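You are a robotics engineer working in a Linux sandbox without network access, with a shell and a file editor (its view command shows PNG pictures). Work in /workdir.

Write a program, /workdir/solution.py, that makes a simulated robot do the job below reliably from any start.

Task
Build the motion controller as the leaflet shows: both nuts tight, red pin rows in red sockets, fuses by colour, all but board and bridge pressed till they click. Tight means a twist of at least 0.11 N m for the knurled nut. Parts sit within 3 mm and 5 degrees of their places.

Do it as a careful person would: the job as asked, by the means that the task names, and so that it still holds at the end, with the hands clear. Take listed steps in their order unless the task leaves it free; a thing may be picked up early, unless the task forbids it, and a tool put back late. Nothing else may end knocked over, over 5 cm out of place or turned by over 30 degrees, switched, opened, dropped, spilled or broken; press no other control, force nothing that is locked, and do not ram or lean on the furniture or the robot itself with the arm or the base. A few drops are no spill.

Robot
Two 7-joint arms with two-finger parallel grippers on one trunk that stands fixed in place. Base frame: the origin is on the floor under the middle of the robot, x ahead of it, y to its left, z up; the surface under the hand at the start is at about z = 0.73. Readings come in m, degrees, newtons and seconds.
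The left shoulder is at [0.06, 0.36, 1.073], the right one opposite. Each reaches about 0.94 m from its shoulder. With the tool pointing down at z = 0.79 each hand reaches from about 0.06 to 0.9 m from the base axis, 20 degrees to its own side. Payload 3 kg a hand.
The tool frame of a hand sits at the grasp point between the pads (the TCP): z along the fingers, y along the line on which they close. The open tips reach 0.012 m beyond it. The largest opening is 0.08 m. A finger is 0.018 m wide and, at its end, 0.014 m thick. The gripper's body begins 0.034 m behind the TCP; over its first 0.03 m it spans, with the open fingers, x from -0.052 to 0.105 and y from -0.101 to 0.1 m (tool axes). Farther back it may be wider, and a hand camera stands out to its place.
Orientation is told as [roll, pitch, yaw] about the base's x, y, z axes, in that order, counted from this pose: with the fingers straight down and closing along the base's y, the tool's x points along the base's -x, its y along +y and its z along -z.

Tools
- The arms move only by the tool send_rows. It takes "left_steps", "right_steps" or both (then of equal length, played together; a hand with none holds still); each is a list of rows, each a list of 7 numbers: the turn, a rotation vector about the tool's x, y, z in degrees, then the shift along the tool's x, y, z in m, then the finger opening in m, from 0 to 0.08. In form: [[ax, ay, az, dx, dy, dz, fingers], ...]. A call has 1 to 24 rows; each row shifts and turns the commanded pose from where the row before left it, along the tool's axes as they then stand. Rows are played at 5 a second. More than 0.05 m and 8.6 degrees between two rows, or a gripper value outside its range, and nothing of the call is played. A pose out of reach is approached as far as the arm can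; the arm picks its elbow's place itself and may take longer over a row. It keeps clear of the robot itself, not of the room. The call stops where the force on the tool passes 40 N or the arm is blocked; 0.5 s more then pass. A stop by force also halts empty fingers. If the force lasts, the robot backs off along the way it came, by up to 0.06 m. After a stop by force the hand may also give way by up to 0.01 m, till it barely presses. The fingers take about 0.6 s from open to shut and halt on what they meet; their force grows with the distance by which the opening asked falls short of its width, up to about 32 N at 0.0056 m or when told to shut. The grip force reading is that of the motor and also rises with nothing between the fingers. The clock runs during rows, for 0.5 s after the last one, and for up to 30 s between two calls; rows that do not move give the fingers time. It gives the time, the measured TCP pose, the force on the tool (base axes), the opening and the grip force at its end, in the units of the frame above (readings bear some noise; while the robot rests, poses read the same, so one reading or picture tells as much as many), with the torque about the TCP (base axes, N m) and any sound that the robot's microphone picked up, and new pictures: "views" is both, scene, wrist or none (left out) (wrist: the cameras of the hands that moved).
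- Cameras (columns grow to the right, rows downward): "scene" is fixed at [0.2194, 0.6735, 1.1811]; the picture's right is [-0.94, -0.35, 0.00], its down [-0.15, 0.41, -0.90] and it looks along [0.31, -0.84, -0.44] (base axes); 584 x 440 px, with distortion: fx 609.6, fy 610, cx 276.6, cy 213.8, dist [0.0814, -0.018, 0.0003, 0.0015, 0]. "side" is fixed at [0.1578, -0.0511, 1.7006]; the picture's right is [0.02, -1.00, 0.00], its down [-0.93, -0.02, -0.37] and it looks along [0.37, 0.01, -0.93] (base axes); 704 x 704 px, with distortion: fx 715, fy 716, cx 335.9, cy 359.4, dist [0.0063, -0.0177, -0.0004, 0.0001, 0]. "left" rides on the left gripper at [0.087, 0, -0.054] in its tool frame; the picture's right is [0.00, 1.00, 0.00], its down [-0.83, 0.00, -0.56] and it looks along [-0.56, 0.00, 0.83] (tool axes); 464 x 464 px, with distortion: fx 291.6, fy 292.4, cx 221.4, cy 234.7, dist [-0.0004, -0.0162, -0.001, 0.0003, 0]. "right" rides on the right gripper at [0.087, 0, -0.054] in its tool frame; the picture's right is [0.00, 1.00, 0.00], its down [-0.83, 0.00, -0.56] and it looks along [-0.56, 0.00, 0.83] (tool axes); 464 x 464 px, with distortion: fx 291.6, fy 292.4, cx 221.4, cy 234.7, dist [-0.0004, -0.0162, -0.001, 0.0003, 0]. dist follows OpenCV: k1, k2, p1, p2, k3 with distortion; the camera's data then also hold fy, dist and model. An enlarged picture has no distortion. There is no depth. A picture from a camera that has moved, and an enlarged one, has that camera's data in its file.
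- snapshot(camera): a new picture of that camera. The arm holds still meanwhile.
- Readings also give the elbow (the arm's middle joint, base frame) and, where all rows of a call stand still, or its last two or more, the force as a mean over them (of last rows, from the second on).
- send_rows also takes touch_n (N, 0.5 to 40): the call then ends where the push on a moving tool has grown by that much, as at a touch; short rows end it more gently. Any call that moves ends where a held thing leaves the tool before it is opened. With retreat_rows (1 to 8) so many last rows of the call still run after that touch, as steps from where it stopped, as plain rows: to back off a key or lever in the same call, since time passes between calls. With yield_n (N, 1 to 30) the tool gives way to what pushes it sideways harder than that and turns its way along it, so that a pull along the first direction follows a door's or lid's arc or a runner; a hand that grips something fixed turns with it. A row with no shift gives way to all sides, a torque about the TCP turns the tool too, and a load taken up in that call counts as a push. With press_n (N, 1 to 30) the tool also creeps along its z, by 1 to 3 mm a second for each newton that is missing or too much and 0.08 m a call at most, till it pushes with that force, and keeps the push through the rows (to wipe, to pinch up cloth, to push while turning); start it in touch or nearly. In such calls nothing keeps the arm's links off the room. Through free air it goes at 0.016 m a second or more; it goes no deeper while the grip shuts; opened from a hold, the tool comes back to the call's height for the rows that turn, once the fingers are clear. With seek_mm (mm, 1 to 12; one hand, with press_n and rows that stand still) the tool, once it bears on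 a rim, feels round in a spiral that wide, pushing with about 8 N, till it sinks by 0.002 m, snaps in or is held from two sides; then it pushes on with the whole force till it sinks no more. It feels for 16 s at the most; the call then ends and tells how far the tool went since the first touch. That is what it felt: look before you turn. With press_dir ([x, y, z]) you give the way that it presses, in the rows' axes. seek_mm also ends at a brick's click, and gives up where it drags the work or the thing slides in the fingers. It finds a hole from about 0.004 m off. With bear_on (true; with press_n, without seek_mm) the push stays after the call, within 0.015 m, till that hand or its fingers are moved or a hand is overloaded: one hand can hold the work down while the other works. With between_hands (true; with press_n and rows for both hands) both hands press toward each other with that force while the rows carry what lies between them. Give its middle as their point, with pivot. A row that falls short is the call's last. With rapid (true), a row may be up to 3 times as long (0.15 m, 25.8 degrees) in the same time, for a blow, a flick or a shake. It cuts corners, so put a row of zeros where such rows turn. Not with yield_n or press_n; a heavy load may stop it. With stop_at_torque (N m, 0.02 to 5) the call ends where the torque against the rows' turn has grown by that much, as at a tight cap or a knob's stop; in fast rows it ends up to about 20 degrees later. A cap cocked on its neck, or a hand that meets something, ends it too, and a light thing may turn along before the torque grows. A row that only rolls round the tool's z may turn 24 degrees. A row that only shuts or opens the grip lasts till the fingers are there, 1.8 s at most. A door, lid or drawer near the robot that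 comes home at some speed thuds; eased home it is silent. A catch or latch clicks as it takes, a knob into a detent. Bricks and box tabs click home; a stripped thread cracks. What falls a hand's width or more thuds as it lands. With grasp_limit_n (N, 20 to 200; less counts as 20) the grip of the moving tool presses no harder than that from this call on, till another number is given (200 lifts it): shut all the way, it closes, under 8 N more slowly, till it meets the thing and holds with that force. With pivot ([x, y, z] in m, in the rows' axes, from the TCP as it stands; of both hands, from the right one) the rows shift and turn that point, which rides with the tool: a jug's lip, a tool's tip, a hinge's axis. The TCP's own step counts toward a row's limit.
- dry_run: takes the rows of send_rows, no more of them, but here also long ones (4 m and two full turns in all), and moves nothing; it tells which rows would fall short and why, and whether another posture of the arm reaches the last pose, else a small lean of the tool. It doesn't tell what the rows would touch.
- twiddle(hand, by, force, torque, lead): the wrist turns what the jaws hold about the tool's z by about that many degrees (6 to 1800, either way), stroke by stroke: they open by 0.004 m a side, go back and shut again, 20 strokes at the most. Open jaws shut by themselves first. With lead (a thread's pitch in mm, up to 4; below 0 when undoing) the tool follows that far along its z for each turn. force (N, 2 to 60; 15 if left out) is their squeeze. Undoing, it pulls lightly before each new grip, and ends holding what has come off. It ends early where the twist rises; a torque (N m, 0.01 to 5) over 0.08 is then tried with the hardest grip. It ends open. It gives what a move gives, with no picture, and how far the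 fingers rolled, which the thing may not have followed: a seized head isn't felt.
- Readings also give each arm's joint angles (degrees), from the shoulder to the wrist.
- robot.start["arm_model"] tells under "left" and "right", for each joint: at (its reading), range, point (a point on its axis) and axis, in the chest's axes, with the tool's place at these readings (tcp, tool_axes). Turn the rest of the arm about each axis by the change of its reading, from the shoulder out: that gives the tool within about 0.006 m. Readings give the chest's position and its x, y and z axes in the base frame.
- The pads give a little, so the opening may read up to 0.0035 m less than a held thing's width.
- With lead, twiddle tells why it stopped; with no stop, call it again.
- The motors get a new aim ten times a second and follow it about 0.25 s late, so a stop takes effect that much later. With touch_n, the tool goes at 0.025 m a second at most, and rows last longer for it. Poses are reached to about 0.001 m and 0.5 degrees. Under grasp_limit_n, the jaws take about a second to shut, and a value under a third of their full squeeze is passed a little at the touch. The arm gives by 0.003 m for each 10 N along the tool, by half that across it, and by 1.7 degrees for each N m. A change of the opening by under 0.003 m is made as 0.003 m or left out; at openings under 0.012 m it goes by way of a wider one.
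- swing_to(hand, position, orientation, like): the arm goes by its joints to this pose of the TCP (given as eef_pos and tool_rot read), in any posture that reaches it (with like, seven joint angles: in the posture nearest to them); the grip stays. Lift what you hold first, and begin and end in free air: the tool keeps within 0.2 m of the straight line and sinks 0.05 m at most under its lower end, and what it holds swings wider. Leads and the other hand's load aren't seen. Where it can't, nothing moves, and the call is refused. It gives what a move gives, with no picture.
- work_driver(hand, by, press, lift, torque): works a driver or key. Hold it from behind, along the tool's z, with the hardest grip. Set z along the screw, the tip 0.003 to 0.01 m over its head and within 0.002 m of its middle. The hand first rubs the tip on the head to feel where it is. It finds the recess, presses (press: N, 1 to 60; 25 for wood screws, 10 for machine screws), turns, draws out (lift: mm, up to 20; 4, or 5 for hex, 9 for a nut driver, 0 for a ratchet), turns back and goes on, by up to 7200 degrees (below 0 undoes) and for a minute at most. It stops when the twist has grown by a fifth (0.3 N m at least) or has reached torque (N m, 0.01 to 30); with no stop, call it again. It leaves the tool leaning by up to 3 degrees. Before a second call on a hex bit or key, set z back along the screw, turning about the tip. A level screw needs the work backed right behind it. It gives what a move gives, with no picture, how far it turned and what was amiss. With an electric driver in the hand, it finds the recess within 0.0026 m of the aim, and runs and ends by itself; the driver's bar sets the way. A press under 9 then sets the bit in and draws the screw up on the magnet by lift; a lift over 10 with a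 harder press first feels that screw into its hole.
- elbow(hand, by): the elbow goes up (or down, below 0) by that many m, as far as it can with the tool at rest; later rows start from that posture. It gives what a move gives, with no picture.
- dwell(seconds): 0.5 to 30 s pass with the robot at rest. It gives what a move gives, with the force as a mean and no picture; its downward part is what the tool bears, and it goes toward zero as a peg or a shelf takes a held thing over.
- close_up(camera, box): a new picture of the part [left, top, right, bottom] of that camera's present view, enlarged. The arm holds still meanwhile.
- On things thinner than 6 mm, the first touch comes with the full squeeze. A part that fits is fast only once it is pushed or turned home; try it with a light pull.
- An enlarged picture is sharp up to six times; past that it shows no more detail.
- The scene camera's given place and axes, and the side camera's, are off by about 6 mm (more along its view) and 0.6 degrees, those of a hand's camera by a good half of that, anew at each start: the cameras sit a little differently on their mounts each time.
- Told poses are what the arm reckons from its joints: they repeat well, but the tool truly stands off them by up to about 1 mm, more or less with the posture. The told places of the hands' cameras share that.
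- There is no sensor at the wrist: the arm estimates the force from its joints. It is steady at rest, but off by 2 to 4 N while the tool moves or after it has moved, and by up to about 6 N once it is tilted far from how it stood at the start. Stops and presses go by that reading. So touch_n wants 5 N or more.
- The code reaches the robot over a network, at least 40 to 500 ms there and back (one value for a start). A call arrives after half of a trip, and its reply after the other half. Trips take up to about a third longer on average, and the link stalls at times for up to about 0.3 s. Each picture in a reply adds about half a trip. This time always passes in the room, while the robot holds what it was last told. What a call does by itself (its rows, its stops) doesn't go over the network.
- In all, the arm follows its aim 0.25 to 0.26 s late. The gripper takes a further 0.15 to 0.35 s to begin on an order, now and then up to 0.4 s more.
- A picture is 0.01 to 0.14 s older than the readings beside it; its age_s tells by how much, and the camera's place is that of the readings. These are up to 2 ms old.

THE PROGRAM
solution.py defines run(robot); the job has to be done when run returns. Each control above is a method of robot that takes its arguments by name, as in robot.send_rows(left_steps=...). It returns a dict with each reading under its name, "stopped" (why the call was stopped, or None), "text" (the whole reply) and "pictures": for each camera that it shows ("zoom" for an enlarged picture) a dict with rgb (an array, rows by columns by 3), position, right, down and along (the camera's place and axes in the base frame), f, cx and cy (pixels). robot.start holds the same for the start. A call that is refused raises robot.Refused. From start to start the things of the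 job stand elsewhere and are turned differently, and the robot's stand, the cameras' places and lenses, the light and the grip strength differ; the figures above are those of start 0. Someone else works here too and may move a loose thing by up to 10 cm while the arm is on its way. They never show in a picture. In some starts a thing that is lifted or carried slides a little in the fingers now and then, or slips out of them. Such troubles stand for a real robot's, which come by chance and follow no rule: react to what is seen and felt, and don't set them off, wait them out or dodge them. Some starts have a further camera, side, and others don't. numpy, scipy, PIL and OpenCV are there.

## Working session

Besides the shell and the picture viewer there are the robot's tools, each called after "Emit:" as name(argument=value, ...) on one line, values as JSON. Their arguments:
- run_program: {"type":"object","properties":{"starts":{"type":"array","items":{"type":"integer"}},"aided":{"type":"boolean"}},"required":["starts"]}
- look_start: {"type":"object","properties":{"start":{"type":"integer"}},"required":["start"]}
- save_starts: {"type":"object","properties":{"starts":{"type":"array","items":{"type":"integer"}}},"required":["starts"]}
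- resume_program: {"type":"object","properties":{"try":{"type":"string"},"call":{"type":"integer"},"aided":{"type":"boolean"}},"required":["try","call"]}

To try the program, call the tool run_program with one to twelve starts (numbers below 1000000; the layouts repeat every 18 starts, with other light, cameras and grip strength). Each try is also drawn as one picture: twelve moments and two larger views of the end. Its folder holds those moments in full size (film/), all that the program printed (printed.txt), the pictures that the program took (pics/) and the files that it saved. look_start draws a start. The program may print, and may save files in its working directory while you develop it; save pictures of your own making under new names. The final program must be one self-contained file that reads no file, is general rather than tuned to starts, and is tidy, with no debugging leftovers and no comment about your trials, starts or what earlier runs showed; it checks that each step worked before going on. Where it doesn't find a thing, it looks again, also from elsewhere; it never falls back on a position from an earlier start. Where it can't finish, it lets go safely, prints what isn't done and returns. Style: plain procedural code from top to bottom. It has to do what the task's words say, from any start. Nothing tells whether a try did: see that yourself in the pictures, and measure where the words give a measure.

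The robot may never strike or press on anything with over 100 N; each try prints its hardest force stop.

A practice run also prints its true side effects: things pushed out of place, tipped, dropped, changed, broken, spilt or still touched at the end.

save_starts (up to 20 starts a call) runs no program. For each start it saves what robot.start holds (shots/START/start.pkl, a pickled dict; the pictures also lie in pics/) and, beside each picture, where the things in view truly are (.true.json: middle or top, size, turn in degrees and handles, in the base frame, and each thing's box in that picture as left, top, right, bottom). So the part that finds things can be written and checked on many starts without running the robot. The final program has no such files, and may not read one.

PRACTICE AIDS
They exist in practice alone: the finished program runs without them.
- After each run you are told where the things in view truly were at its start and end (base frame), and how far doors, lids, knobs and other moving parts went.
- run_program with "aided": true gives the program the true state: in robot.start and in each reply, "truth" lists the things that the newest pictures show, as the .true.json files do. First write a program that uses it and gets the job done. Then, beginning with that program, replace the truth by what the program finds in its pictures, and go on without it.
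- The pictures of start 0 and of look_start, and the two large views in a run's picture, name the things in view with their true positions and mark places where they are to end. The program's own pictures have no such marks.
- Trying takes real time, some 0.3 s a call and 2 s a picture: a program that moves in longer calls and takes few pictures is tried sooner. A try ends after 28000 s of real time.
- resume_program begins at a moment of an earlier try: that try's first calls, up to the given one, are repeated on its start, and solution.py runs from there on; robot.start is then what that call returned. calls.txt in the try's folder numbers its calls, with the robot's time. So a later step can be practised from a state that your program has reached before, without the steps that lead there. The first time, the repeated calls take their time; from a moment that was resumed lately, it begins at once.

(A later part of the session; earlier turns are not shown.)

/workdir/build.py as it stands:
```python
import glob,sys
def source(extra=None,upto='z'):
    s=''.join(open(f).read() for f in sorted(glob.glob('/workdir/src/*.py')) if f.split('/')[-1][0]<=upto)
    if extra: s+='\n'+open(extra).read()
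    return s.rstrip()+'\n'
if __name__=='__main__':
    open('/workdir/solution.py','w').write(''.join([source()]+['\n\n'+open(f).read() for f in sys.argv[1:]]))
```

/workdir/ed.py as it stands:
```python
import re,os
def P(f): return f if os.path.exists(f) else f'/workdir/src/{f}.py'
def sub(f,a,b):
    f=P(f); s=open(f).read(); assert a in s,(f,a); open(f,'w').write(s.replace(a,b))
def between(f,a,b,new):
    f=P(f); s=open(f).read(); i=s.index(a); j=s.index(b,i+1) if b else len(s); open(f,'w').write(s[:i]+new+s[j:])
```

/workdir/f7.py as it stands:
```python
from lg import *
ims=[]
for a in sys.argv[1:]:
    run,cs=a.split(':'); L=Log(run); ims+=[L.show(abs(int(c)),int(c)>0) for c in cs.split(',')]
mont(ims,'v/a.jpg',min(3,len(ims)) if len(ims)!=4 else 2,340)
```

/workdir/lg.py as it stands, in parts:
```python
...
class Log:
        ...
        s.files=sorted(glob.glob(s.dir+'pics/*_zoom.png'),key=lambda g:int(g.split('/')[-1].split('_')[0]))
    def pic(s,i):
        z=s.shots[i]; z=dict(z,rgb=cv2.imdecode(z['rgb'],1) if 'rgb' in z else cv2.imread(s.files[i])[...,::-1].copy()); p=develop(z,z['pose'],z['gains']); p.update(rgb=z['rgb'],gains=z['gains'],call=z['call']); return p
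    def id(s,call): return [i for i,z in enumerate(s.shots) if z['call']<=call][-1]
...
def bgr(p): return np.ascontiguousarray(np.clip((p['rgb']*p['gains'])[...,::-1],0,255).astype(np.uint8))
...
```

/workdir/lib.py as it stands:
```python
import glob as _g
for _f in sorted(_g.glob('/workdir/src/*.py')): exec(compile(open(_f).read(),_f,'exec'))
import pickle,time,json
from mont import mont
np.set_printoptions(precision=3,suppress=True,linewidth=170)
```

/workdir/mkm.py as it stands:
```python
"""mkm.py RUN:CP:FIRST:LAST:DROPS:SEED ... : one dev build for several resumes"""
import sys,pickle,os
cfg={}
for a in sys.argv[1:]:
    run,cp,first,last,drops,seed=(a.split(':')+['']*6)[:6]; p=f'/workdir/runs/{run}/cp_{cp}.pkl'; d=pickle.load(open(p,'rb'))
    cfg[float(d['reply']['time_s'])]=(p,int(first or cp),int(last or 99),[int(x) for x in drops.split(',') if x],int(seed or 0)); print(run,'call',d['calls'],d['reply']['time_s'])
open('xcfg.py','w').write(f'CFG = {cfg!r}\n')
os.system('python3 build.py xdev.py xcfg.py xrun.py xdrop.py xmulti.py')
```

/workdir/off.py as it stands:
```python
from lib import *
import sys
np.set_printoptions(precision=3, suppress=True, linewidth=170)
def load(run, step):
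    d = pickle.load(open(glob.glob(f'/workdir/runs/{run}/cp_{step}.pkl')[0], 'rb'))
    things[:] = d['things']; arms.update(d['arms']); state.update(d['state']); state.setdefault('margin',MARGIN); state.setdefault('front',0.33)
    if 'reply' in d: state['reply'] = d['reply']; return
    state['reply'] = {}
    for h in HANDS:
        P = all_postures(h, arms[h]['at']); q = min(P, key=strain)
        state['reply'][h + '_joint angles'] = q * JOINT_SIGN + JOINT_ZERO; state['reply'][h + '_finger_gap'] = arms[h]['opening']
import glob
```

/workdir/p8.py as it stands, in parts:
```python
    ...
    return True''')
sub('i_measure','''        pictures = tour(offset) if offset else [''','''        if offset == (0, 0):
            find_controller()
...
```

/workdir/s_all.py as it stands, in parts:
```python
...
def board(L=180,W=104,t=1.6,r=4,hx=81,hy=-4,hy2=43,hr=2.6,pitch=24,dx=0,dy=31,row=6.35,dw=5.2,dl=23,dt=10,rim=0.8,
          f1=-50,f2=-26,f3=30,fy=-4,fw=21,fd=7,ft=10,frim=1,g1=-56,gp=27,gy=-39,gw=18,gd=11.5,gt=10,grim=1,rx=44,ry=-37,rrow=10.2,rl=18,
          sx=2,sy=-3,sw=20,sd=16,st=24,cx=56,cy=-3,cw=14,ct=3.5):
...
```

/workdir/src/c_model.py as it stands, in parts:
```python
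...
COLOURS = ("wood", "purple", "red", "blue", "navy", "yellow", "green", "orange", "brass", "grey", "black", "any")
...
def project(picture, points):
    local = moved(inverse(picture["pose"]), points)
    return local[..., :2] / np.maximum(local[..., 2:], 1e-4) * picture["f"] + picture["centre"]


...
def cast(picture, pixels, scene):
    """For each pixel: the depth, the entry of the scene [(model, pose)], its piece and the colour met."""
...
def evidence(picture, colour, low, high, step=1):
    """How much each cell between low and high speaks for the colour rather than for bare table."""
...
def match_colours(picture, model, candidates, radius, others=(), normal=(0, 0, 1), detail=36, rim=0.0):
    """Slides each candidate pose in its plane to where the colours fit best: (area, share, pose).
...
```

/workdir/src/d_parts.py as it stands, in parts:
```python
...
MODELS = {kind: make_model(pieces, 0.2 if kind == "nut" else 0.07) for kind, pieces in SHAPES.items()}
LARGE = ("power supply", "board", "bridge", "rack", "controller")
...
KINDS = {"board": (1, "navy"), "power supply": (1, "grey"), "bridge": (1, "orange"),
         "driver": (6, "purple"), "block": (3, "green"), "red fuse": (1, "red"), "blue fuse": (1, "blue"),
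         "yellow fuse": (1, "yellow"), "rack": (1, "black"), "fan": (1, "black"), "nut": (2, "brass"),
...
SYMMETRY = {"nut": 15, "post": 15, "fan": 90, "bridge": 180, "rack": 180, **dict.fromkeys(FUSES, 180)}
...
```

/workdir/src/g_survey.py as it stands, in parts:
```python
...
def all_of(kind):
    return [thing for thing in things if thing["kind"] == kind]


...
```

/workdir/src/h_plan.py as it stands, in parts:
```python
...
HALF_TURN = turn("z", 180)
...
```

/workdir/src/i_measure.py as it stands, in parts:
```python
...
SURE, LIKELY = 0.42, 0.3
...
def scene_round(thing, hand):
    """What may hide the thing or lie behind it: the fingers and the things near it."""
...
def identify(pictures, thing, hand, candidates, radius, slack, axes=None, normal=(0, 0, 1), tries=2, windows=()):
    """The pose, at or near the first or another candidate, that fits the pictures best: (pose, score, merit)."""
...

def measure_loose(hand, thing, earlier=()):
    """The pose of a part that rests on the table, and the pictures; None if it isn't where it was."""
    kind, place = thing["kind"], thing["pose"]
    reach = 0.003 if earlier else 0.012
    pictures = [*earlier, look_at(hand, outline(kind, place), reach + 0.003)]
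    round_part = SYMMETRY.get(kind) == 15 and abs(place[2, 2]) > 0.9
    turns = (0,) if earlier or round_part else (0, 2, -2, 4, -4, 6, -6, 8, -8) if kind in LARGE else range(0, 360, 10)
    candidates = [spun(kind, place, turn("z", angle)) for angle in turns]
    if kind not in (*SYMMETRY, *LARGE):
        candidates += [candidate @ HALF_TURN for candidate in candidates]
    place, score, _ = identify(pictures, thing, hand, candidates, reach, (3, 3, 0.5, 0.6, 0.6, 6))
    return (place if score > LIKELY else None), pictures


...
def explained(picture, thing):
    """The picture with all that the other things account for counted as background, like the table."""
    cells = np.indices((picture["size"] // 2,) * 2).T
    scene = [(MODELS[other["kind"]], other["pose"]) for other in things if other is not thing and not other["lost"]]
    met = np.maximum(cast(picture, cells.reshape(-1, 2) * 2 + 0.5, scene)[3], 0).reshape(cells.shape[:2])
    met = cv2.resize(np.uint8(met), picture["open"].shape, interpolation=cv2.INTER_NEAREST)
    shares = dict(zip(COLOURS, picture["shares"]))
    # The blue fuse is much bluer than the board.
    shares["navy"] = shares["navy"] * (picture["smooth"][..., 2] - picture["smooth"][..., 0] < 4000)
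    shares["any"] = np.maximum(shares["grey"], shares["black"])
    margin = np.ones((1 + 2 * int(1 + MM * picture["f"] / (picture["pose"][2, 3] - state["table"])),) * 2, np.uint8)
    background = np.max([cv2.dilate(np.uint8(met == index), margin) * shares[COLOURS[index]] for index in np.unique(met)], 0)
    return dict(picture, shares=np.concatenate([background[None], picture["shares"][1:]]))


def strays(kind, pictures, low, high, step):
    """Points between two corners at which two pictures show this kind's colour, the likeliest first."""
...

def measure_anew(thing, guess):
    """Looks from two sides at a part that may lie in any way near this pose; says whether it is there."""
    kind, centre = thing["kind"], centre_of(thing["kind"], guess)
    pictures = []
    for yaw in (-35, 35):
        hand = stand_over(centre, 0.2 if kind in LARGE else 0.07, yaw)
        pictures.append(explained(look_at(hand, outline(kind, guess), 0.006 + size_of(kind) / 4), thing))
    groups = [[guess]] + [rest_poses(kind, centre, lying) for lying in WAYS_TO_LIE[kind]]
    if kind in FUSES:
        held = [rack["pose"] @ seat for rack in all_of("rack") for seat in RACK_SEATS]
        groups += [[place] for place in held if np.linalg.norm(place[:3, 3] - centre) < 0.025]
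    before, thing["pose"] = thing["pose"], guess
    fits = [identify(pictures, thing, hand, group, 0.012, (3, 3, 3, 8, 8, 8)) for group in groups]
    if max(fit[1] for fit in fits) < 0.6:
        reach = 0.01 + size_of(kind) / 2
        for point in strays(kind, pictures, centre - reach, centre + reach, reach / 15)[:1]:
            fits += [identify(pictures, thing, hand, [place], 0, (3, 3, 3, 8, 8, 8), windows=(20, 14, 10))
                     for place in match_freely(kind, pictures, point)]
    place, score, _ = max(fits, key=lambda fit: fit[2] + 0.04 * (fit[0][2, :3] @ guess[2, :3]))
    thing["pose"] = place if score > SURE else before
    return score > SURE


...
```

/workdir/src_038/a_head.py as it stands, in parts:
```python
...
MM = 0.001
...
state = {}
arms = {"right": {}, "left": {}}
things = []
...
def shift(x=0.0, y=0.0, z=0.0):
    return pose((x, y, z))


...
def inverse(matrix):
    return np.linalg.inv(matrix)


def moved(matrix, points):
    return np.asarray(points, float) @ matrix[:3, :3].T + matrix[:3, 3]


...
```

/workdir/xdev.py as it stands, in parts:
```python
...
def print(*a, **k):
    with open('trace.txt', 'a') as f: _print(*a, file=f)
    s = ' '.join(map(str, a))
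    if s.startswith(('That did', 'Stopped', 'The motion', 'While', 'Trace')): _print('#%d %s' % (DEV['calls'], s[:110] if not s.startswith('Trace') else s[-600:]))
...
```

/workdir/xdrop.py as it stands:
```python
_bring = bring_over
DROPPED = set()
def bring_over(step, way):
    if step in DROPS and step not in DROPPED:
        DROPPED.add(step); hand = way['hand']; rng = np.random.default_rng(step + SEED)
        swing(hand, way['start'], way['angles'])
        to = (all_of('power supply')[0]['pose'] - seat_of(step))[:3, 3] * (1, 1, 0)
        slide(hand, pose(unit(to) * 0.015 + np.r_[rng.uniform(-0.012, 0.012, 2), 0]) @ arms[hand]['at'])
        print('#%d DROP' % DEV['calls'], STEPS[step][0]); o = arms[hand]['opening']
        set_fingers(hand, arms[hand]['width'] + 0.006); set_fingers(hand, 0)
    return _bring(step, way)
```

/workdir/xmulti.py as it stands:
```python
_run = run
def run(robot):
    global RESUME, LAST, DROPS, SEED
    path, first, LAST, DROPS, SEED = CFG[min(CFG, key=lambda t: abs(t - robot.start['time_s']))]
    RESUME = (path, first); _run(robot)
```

```bash
cd /workdir; export OMP_NUM_THREADS=1; python3 - <<'E'
from ed import *
sub('i_measure','''    if kind not in (*SYMMETRY, *LARGE):
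        candidates += [candidate @ HALF_TURN for candidate in candidates]
    place, score, _ = identify(pictures, thing, hand, candidates, reach, (3, 3, 0.5, 0.6, 0.6, 6))
    return (place if score > LIKELY else None), pictures
''','''    place, score, _ = identify(pictures, thing, hand, candidates, reach, (3, 3, 0.5, 0.6, 0.6, 6))
    return (right_way_round(pictures, thing, hand, place) if score > LIKELY else None), pictures
''')
sub('i_measure','''def measure_loose(''','''def right_way_round(pictures, thing, hand, place):
    """The pose, or its half turn if the part's colours clearly fit that better."""
    if thing["kind"] in (*SYMMETRY, *LARGE):
        return place
    model, others = MODELS[thing["kind"]], scene_round(thing, hand)
    shares = [[match[1] for match in match_colours(picture, model, [place, place @ HALF_TURN], 0, others, detail=50)]
              for picture in pictures]
    return place @ HALF_TURN if np.diff(np.sum(shares, 0)) > 0.05 else place


def measure_loose(''')
sub('i_measure','''    thing["pose"] = place if score > SURE else before
''','''    thing["pose"] = right_way_round(pictures, thing, hand, place) if score > SURE else before
''')
E
cat > g5.py <<'E'
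from f9 import *
L=Log('043_start4'); off.load('043_start4','r651'); thing=all_of('blue fuse')[0]; thing['lost']=True
for a in arms.values(): a['thing']=None; a['at']=shift(z=2)
ids=[i for i,z in enumerate(L.shots) if 652<z['call']<=661]; pics=[L.pic(i) for i in ids]; print([p['call'] for p in pics])
P=[explained(p,thing) for p in pics[::3]]
pts=strays('blue fuse',P,(0.25,-0.6,0.73),(0.95,0.4,0.85),0.004); print(np.array(pts[:6]))
ims=[]
for p in P+[explained(L.pic(L.id(743)+0),thing),explained(L.pic(L.id(745)),thing)]:
    e=evidence(p,COLOURS.index('blue'),np.array([0,0]),np.array([464,464])); ims+=[np.hstack([bgr(p),cv2.cvtColor(np.uint8(np.clip(e,0,1)*255),8)])]
cv2.imwrite('v/a.jpg',np.vstack([np.hstack(ims[:2]),np.hstack(ims[2:])])[::3,::3] if 0 else cv2.resize(np.vstack([np.hstack(ims[:2]),np.hstack(ims[2:])]),None,fx=0.75,fy=0.75,interpolation=cv2.INTER_AREA))
E
python3 g5.py
```

```text
[655, 656, 657, 659, 660, 661]
[[ 0.59 -0.22  0.74]
 [ 0.56 -0.2   0.77]
 [ 0.63 -0.28  0.74]
 [ 0.47 -0.16  0.78]
 [ 0.45 -0.14  0.78]
 [ 0.49 -0.18  0.77]]
```

View /workdir/v/a.jpg

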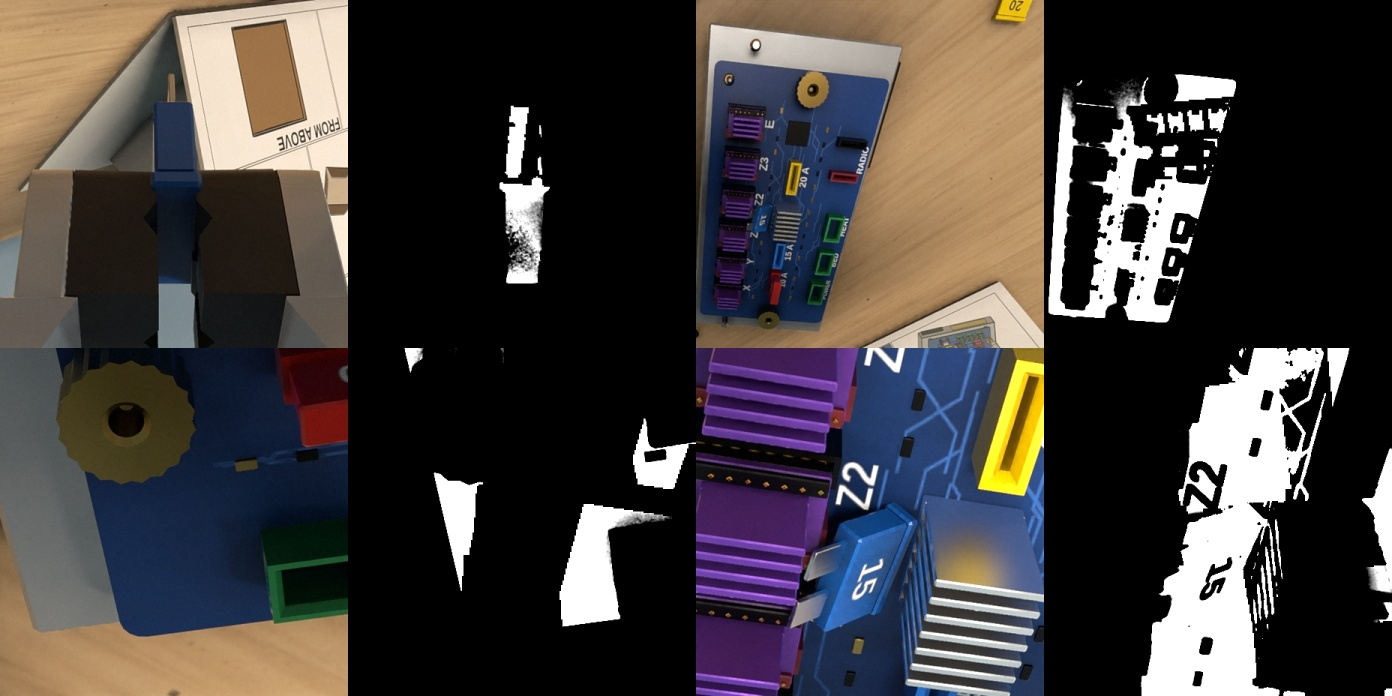

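```bash
cd /workdir; export OMP_NUM_THREADS=1; sed -i "s|^    def pic(s,i):|        s.files=s.files[-len(s.shots):]\n    def pic(s,i):|" lg.py; python3 g5.py; cp v/a.jpg v/b.jpg; python3 f7.py 043_start4:745,761,781; python3 - <<'E'
import cv2,numpy as np
a,b=cv2.imread('v/a.jpg'),cv2.imread('v/b.jpg'); b=cv2.resize(b,(a.shape[1],b.shape[0]*a.shape[1]//b.shape[1]),interpolation=cv2.INTER_AREA); cv2.imwrite('v/a.jpg',np.vstack([b,a]))
E
```

```text
[655, 656, 657, 659, 660, 661]
[[ 0.5  -0.09  0.78]
 [ 0.48 -0.14  0.78]
 [ 0.68 -0.24  0.78]
 [ 0.48 -0.13  0.76]
 [ 0.49 -0.13  0.74]
 [ 0.67 -0.27  0.78]]
```

View /workdir/v/a.jpg

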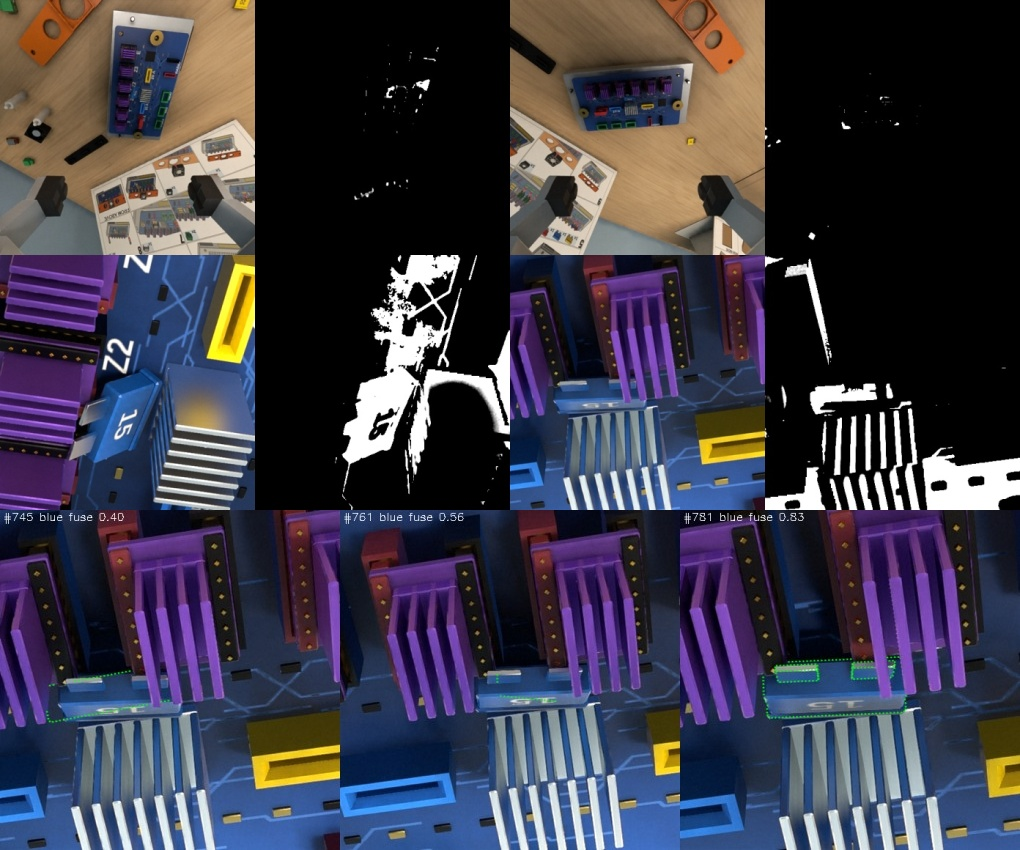

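```bash
cd /workdir; export OMP_NUM_THREADS=1; python3 - <<'E'
from ed import *
sub('i_measure','''    # The blue fuse is much bluer than the board.
    shares["navy"] = shares["navy"] * (picture["smooth"][..., 2] - picture["smooth"][..., 0] < 4000)
    shares["any"] = np.maximum(shares["grey"], shares["black"])
''','''    # The blue fuse has more green in it than the board.
    shares["navy"] = shares["navy"] * (picture["smooth"][..., 1] < 1.27 * picture["smooth"][..., 0])
    shares["any"] = np.max([shares[colour] for colour in ("grey", "black", "navy")], 0)
''')
sub('i_measure','''    place, score, _ = max(fits, key=lambda fit: fit[2] + 0.04 * (fit[0][2, :3] @ guess[2, :3]))
''','''    fits = [fit for fit in fits if is_exposed(pictures, thing, hand, fit[0])] + [(guess, 0, -1)]
    place, score, _ = max(fits, key=lambda fit: fit[2] + 0.04 * (fit[0][2, :3] @ guess[2, :3]))
''')
sub('i_measure','''def measure_anew(''','''def is_exposed(pictures, thing, hand, place):
    """Whether a good part of the thing would show at this pose, rather than lie behind or in other things."""
    points, others = moved(place, MODELS[thing["kind"]]["corners"]), scene_round(thing, hand)
    shown = [cast(picture, project(picture, points), others)[0] > moved(inverse(picture["pose"]), points)[:, 2] - MM
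             for picture in pictures]
    return np.mean(shown) > 0.45 and points[:, 2].min() > state["table"] - 4 * MM


def measure_anew(''')
E
python3 g5.py; python3 f9.py 043_start4:r651:745:blue_fuse 043_start4:r651:761:blue_fuse; python3 mkm.py 038_start3:0:0:5:0,1,2,3,4:3 038_start6:1:1:6:1,2,4,5:4
```

```text
[655, 656, 657, 659, 660, 661]
[[ 0.56 -0.16  0.78]
 [ 0.54 -0.2   0.76]
 [ 0.53 -0.14  0.78]
 [ 0.51 -0.22  0.78]
 [ 0.48 -0.14  0.78]
 [ 0.48 -0.14  0.76]]
blue fuse [[ 3.19 -9.58  4.79]]
[[0.27 0.31 0.67 0.37 0.3  0.35 0.31 0.21 0.3  0.29]
 [0.48 0.51 0.87 0.57 0.55 0.51 0.47 0.38 0.48 0.46]] 0.2 2.3 3.3
[ 474.08 -139.48  782.2 ] [-0.01  0.71 -0.7 ]
blue fuse [[-3.19  4.79 -1.6 ]]
[[0.43 0.34 0.33 0.71 0.46 0.43 0.28 0.4  0.14]
 [0.6  0.63 0.49 0.88 0.62 0.61 0.49 0.58 0.26]] 0.2 2.3 3.2
[ 473.73 -139.69  782.81] [ 0.01  0.7  -0.71]
038_start3 call 38 43.6
038_start6 call 57 75.7
```

View /workdir/v/a.jpg

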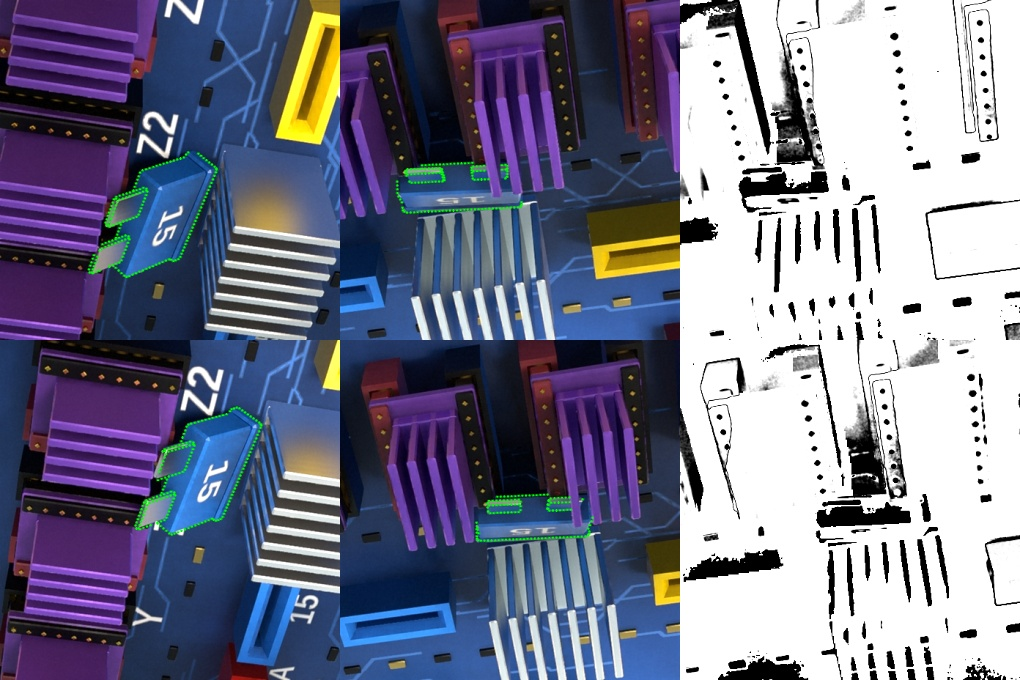

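```bash
cd /workdir && ls && cat mkm.py && wc -l src/*.py
```

```text
a_.py
build.py
cal0.py
cal1.py
cal2.py
dat.py
data0.pkl
e1.py
e2.py
e3.py
e4.py
e5.py
e6.py
e7.py
e8.py
e9.py
ed.py
f1.py
f2.py
f3.py
f4.py
f5.py
f6.py
f7.py
f8.py
f9.py
g1.py
g2.py
g3.py
g4.py
g5.py
he0.npy
lg.py
lib.py
lib0.py
mk.sh
mkd.sh
mkm.py
mock0.py
mont.py
off.py
ortho0.py
p1.py
p2.py
p3.py
p4.py
p5.py
p6.py
p7.py
p8.py
p9.py
pics
room0.py
runs
s2.py
s3.py
s_all.py
s_drv.py
s_fin.py
s_psu.py
shape.py
shots
sides.py
solution.py
src
src_023
src_032
src_036
src_037
src_038
st.py
start0
survey.pkl
sv.py
t1.py
t10.py
t11.py
t12.py
t13.py
t2.py
t3.py
t4.py
t5.py
t6.py
t7.py
t8.py
t9.py
t_arm.py
truth.py
u1.py
v
x1.py
x2.py
x3.py
xcfg.py
xdev.py
xdrop.py
xf.py
xmulti.py
xq.py
xrun.py
"""mkm.py RUN:CP:FIRST:LAST:DROPS:SEED ... : one dev build for several resumes"""
import sys,pickle,os
cfg={}
for a in sys.argv[1:]:
    run,cp,first,last,drops,seed=(a.split(':')+['']*6)[:6]; p=f'/workdir/runs/{run}/cp_{cp}.pkl'; d=pickle.load(open(p,'rb'))
    cfg[float(d['reply']['time_s'])]=(p,int(first or cp),int(last or 99),[int(x) for x in drops.split(',') if x],int(seed or 0)); print(run,'call',d['calls'],d['reply']['time_s'])
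open('xcfg.py','w').write(f'CFG = {cfg!r}\n')
os.system('python3 build.py xdev.py xcfg.py xrun.py xdrop.py xmulti.py')
    94 src/a_head.py
   164 src/b_arm.py
   294 src/c_model.py
   138 src/d_parts.py
   254 src/e_motion.py
    89 src/f_look.py
   207 src/g_survey.py
   424 src/h_plan.py
   302 src/i_measure.py
   240 src/j_handle.py
   255 src/k_seat.py
  2461 total
```

Emit:
resume_program(try="038_start3", call=38)

```text
start 3: the program ran to its end; ended at 531 s after 183 calls; force stops 0; side effects: none; picture: runs/044_start3/film.png
truly, at the start (base frame, m): power supply middle [0.561, -0.141, 0.755], turned -17.0 degrees; control board middle [0.615, 0.079, 0.742], turned -103.0 degrees; fan bridge middle [0.377, -0.118, 0.736], turned -87.0 degrees; stepper driver middle [0.449, 0.059, 0.737], turned 119.0 degrees; stepper driver middle [0.447, 0.276, 0.737], turned -82.0 degrees; stepper driver middle [0.384, 0.217, 0.737], turned -97.0 degrees; stepper driver middle [0.487, 0.14, 0.737], turned -149.0 degrees; stepper driver middle [0.501, 0.247, 0.737], turned -74.0 degrees; stepper driver middle [0.45, 0.186, 0.737], turned -44.0 degrees; radio module middle [0.354, -0.342, 0.738], turned 84.0 degrees; ten amp fuse middle [0.681, -0.449, 0.733], turned 62.0 degrees; fifteen amp fuse middle [0.573, -0.317, 0.733], turned -100.0 degrees; twenty amp fuse middle [0.709, -0.363, 0.733], turned -25.0 degrees; terminal block middle [0.78, -0.423, 0.736], turned -70.0 degrees; terminal block middle [0.519, -0.339, 0.736], turned -51.0 degrees; terminal block middle [0.392, -0.259, 0.736], turned -138.0 degrees
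truly, at the end (base frame, m): power supply middle [0.561, -0.141, 0.755], turned -17.0 degrees; control board middle [0.562, -0.139, 0.782], turned -17.0 degrees; fan bridge middle [0.636, 0.06, 0.736], turned 0.0 degrees; stepper driver middle [0.449, 0.059, 0.737], turned 119.0 degrees; stepper driver middle [0.447, 0.276, 0.737], turned -82.0 degrees; stepper driver middle [0.384, 0.217, 0.737], turned -97.0 degrees; stepper driver middle [0.487, 0.14, 0.737], turned -149.0 degrees; stepper driver middle [0.501, 0.247, 0.737], turned -74.0 degrees; stepper driver middle [0.45, 0.186, 0.737], turned -44.0 degrees; radio module middle [0.354, -0.342, 0.738], turned 84.0 degrees; ten amp fuse middle [0.681, -0.449, 0.733], turned 62.0 degrees; fifteen amp fuse middle [0.573, -0.317, 0.733], turned -100.0 degrees; twenty amp fuse middle [0.709, -0.363, 0.733], turned -25.0 degrees; terminal block middle [0.78, -0.423, 0.736], turned -70.0 degrees; terminal block middle [0.519, -0.339, 0.736], turned -51.0 degrees; terminal block middle [0.392, -0.259, 0.736], turned -138.0 degrees
#53 That did not work: the board has left the hand.
#100 That did not work: the nut has left the hand.
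#149 That did not work: the nut can't be moved.
#171 That did not work: the fingers missed the nut.
#184 That did not work: the nut can't be moved.
#196 That did not work: the nut can't be moved.
#208 That did not work: the nut can't be moved.
#220 That did not work: the nut can't be moved.
#220 Stopped: the nut can't be moved.
```

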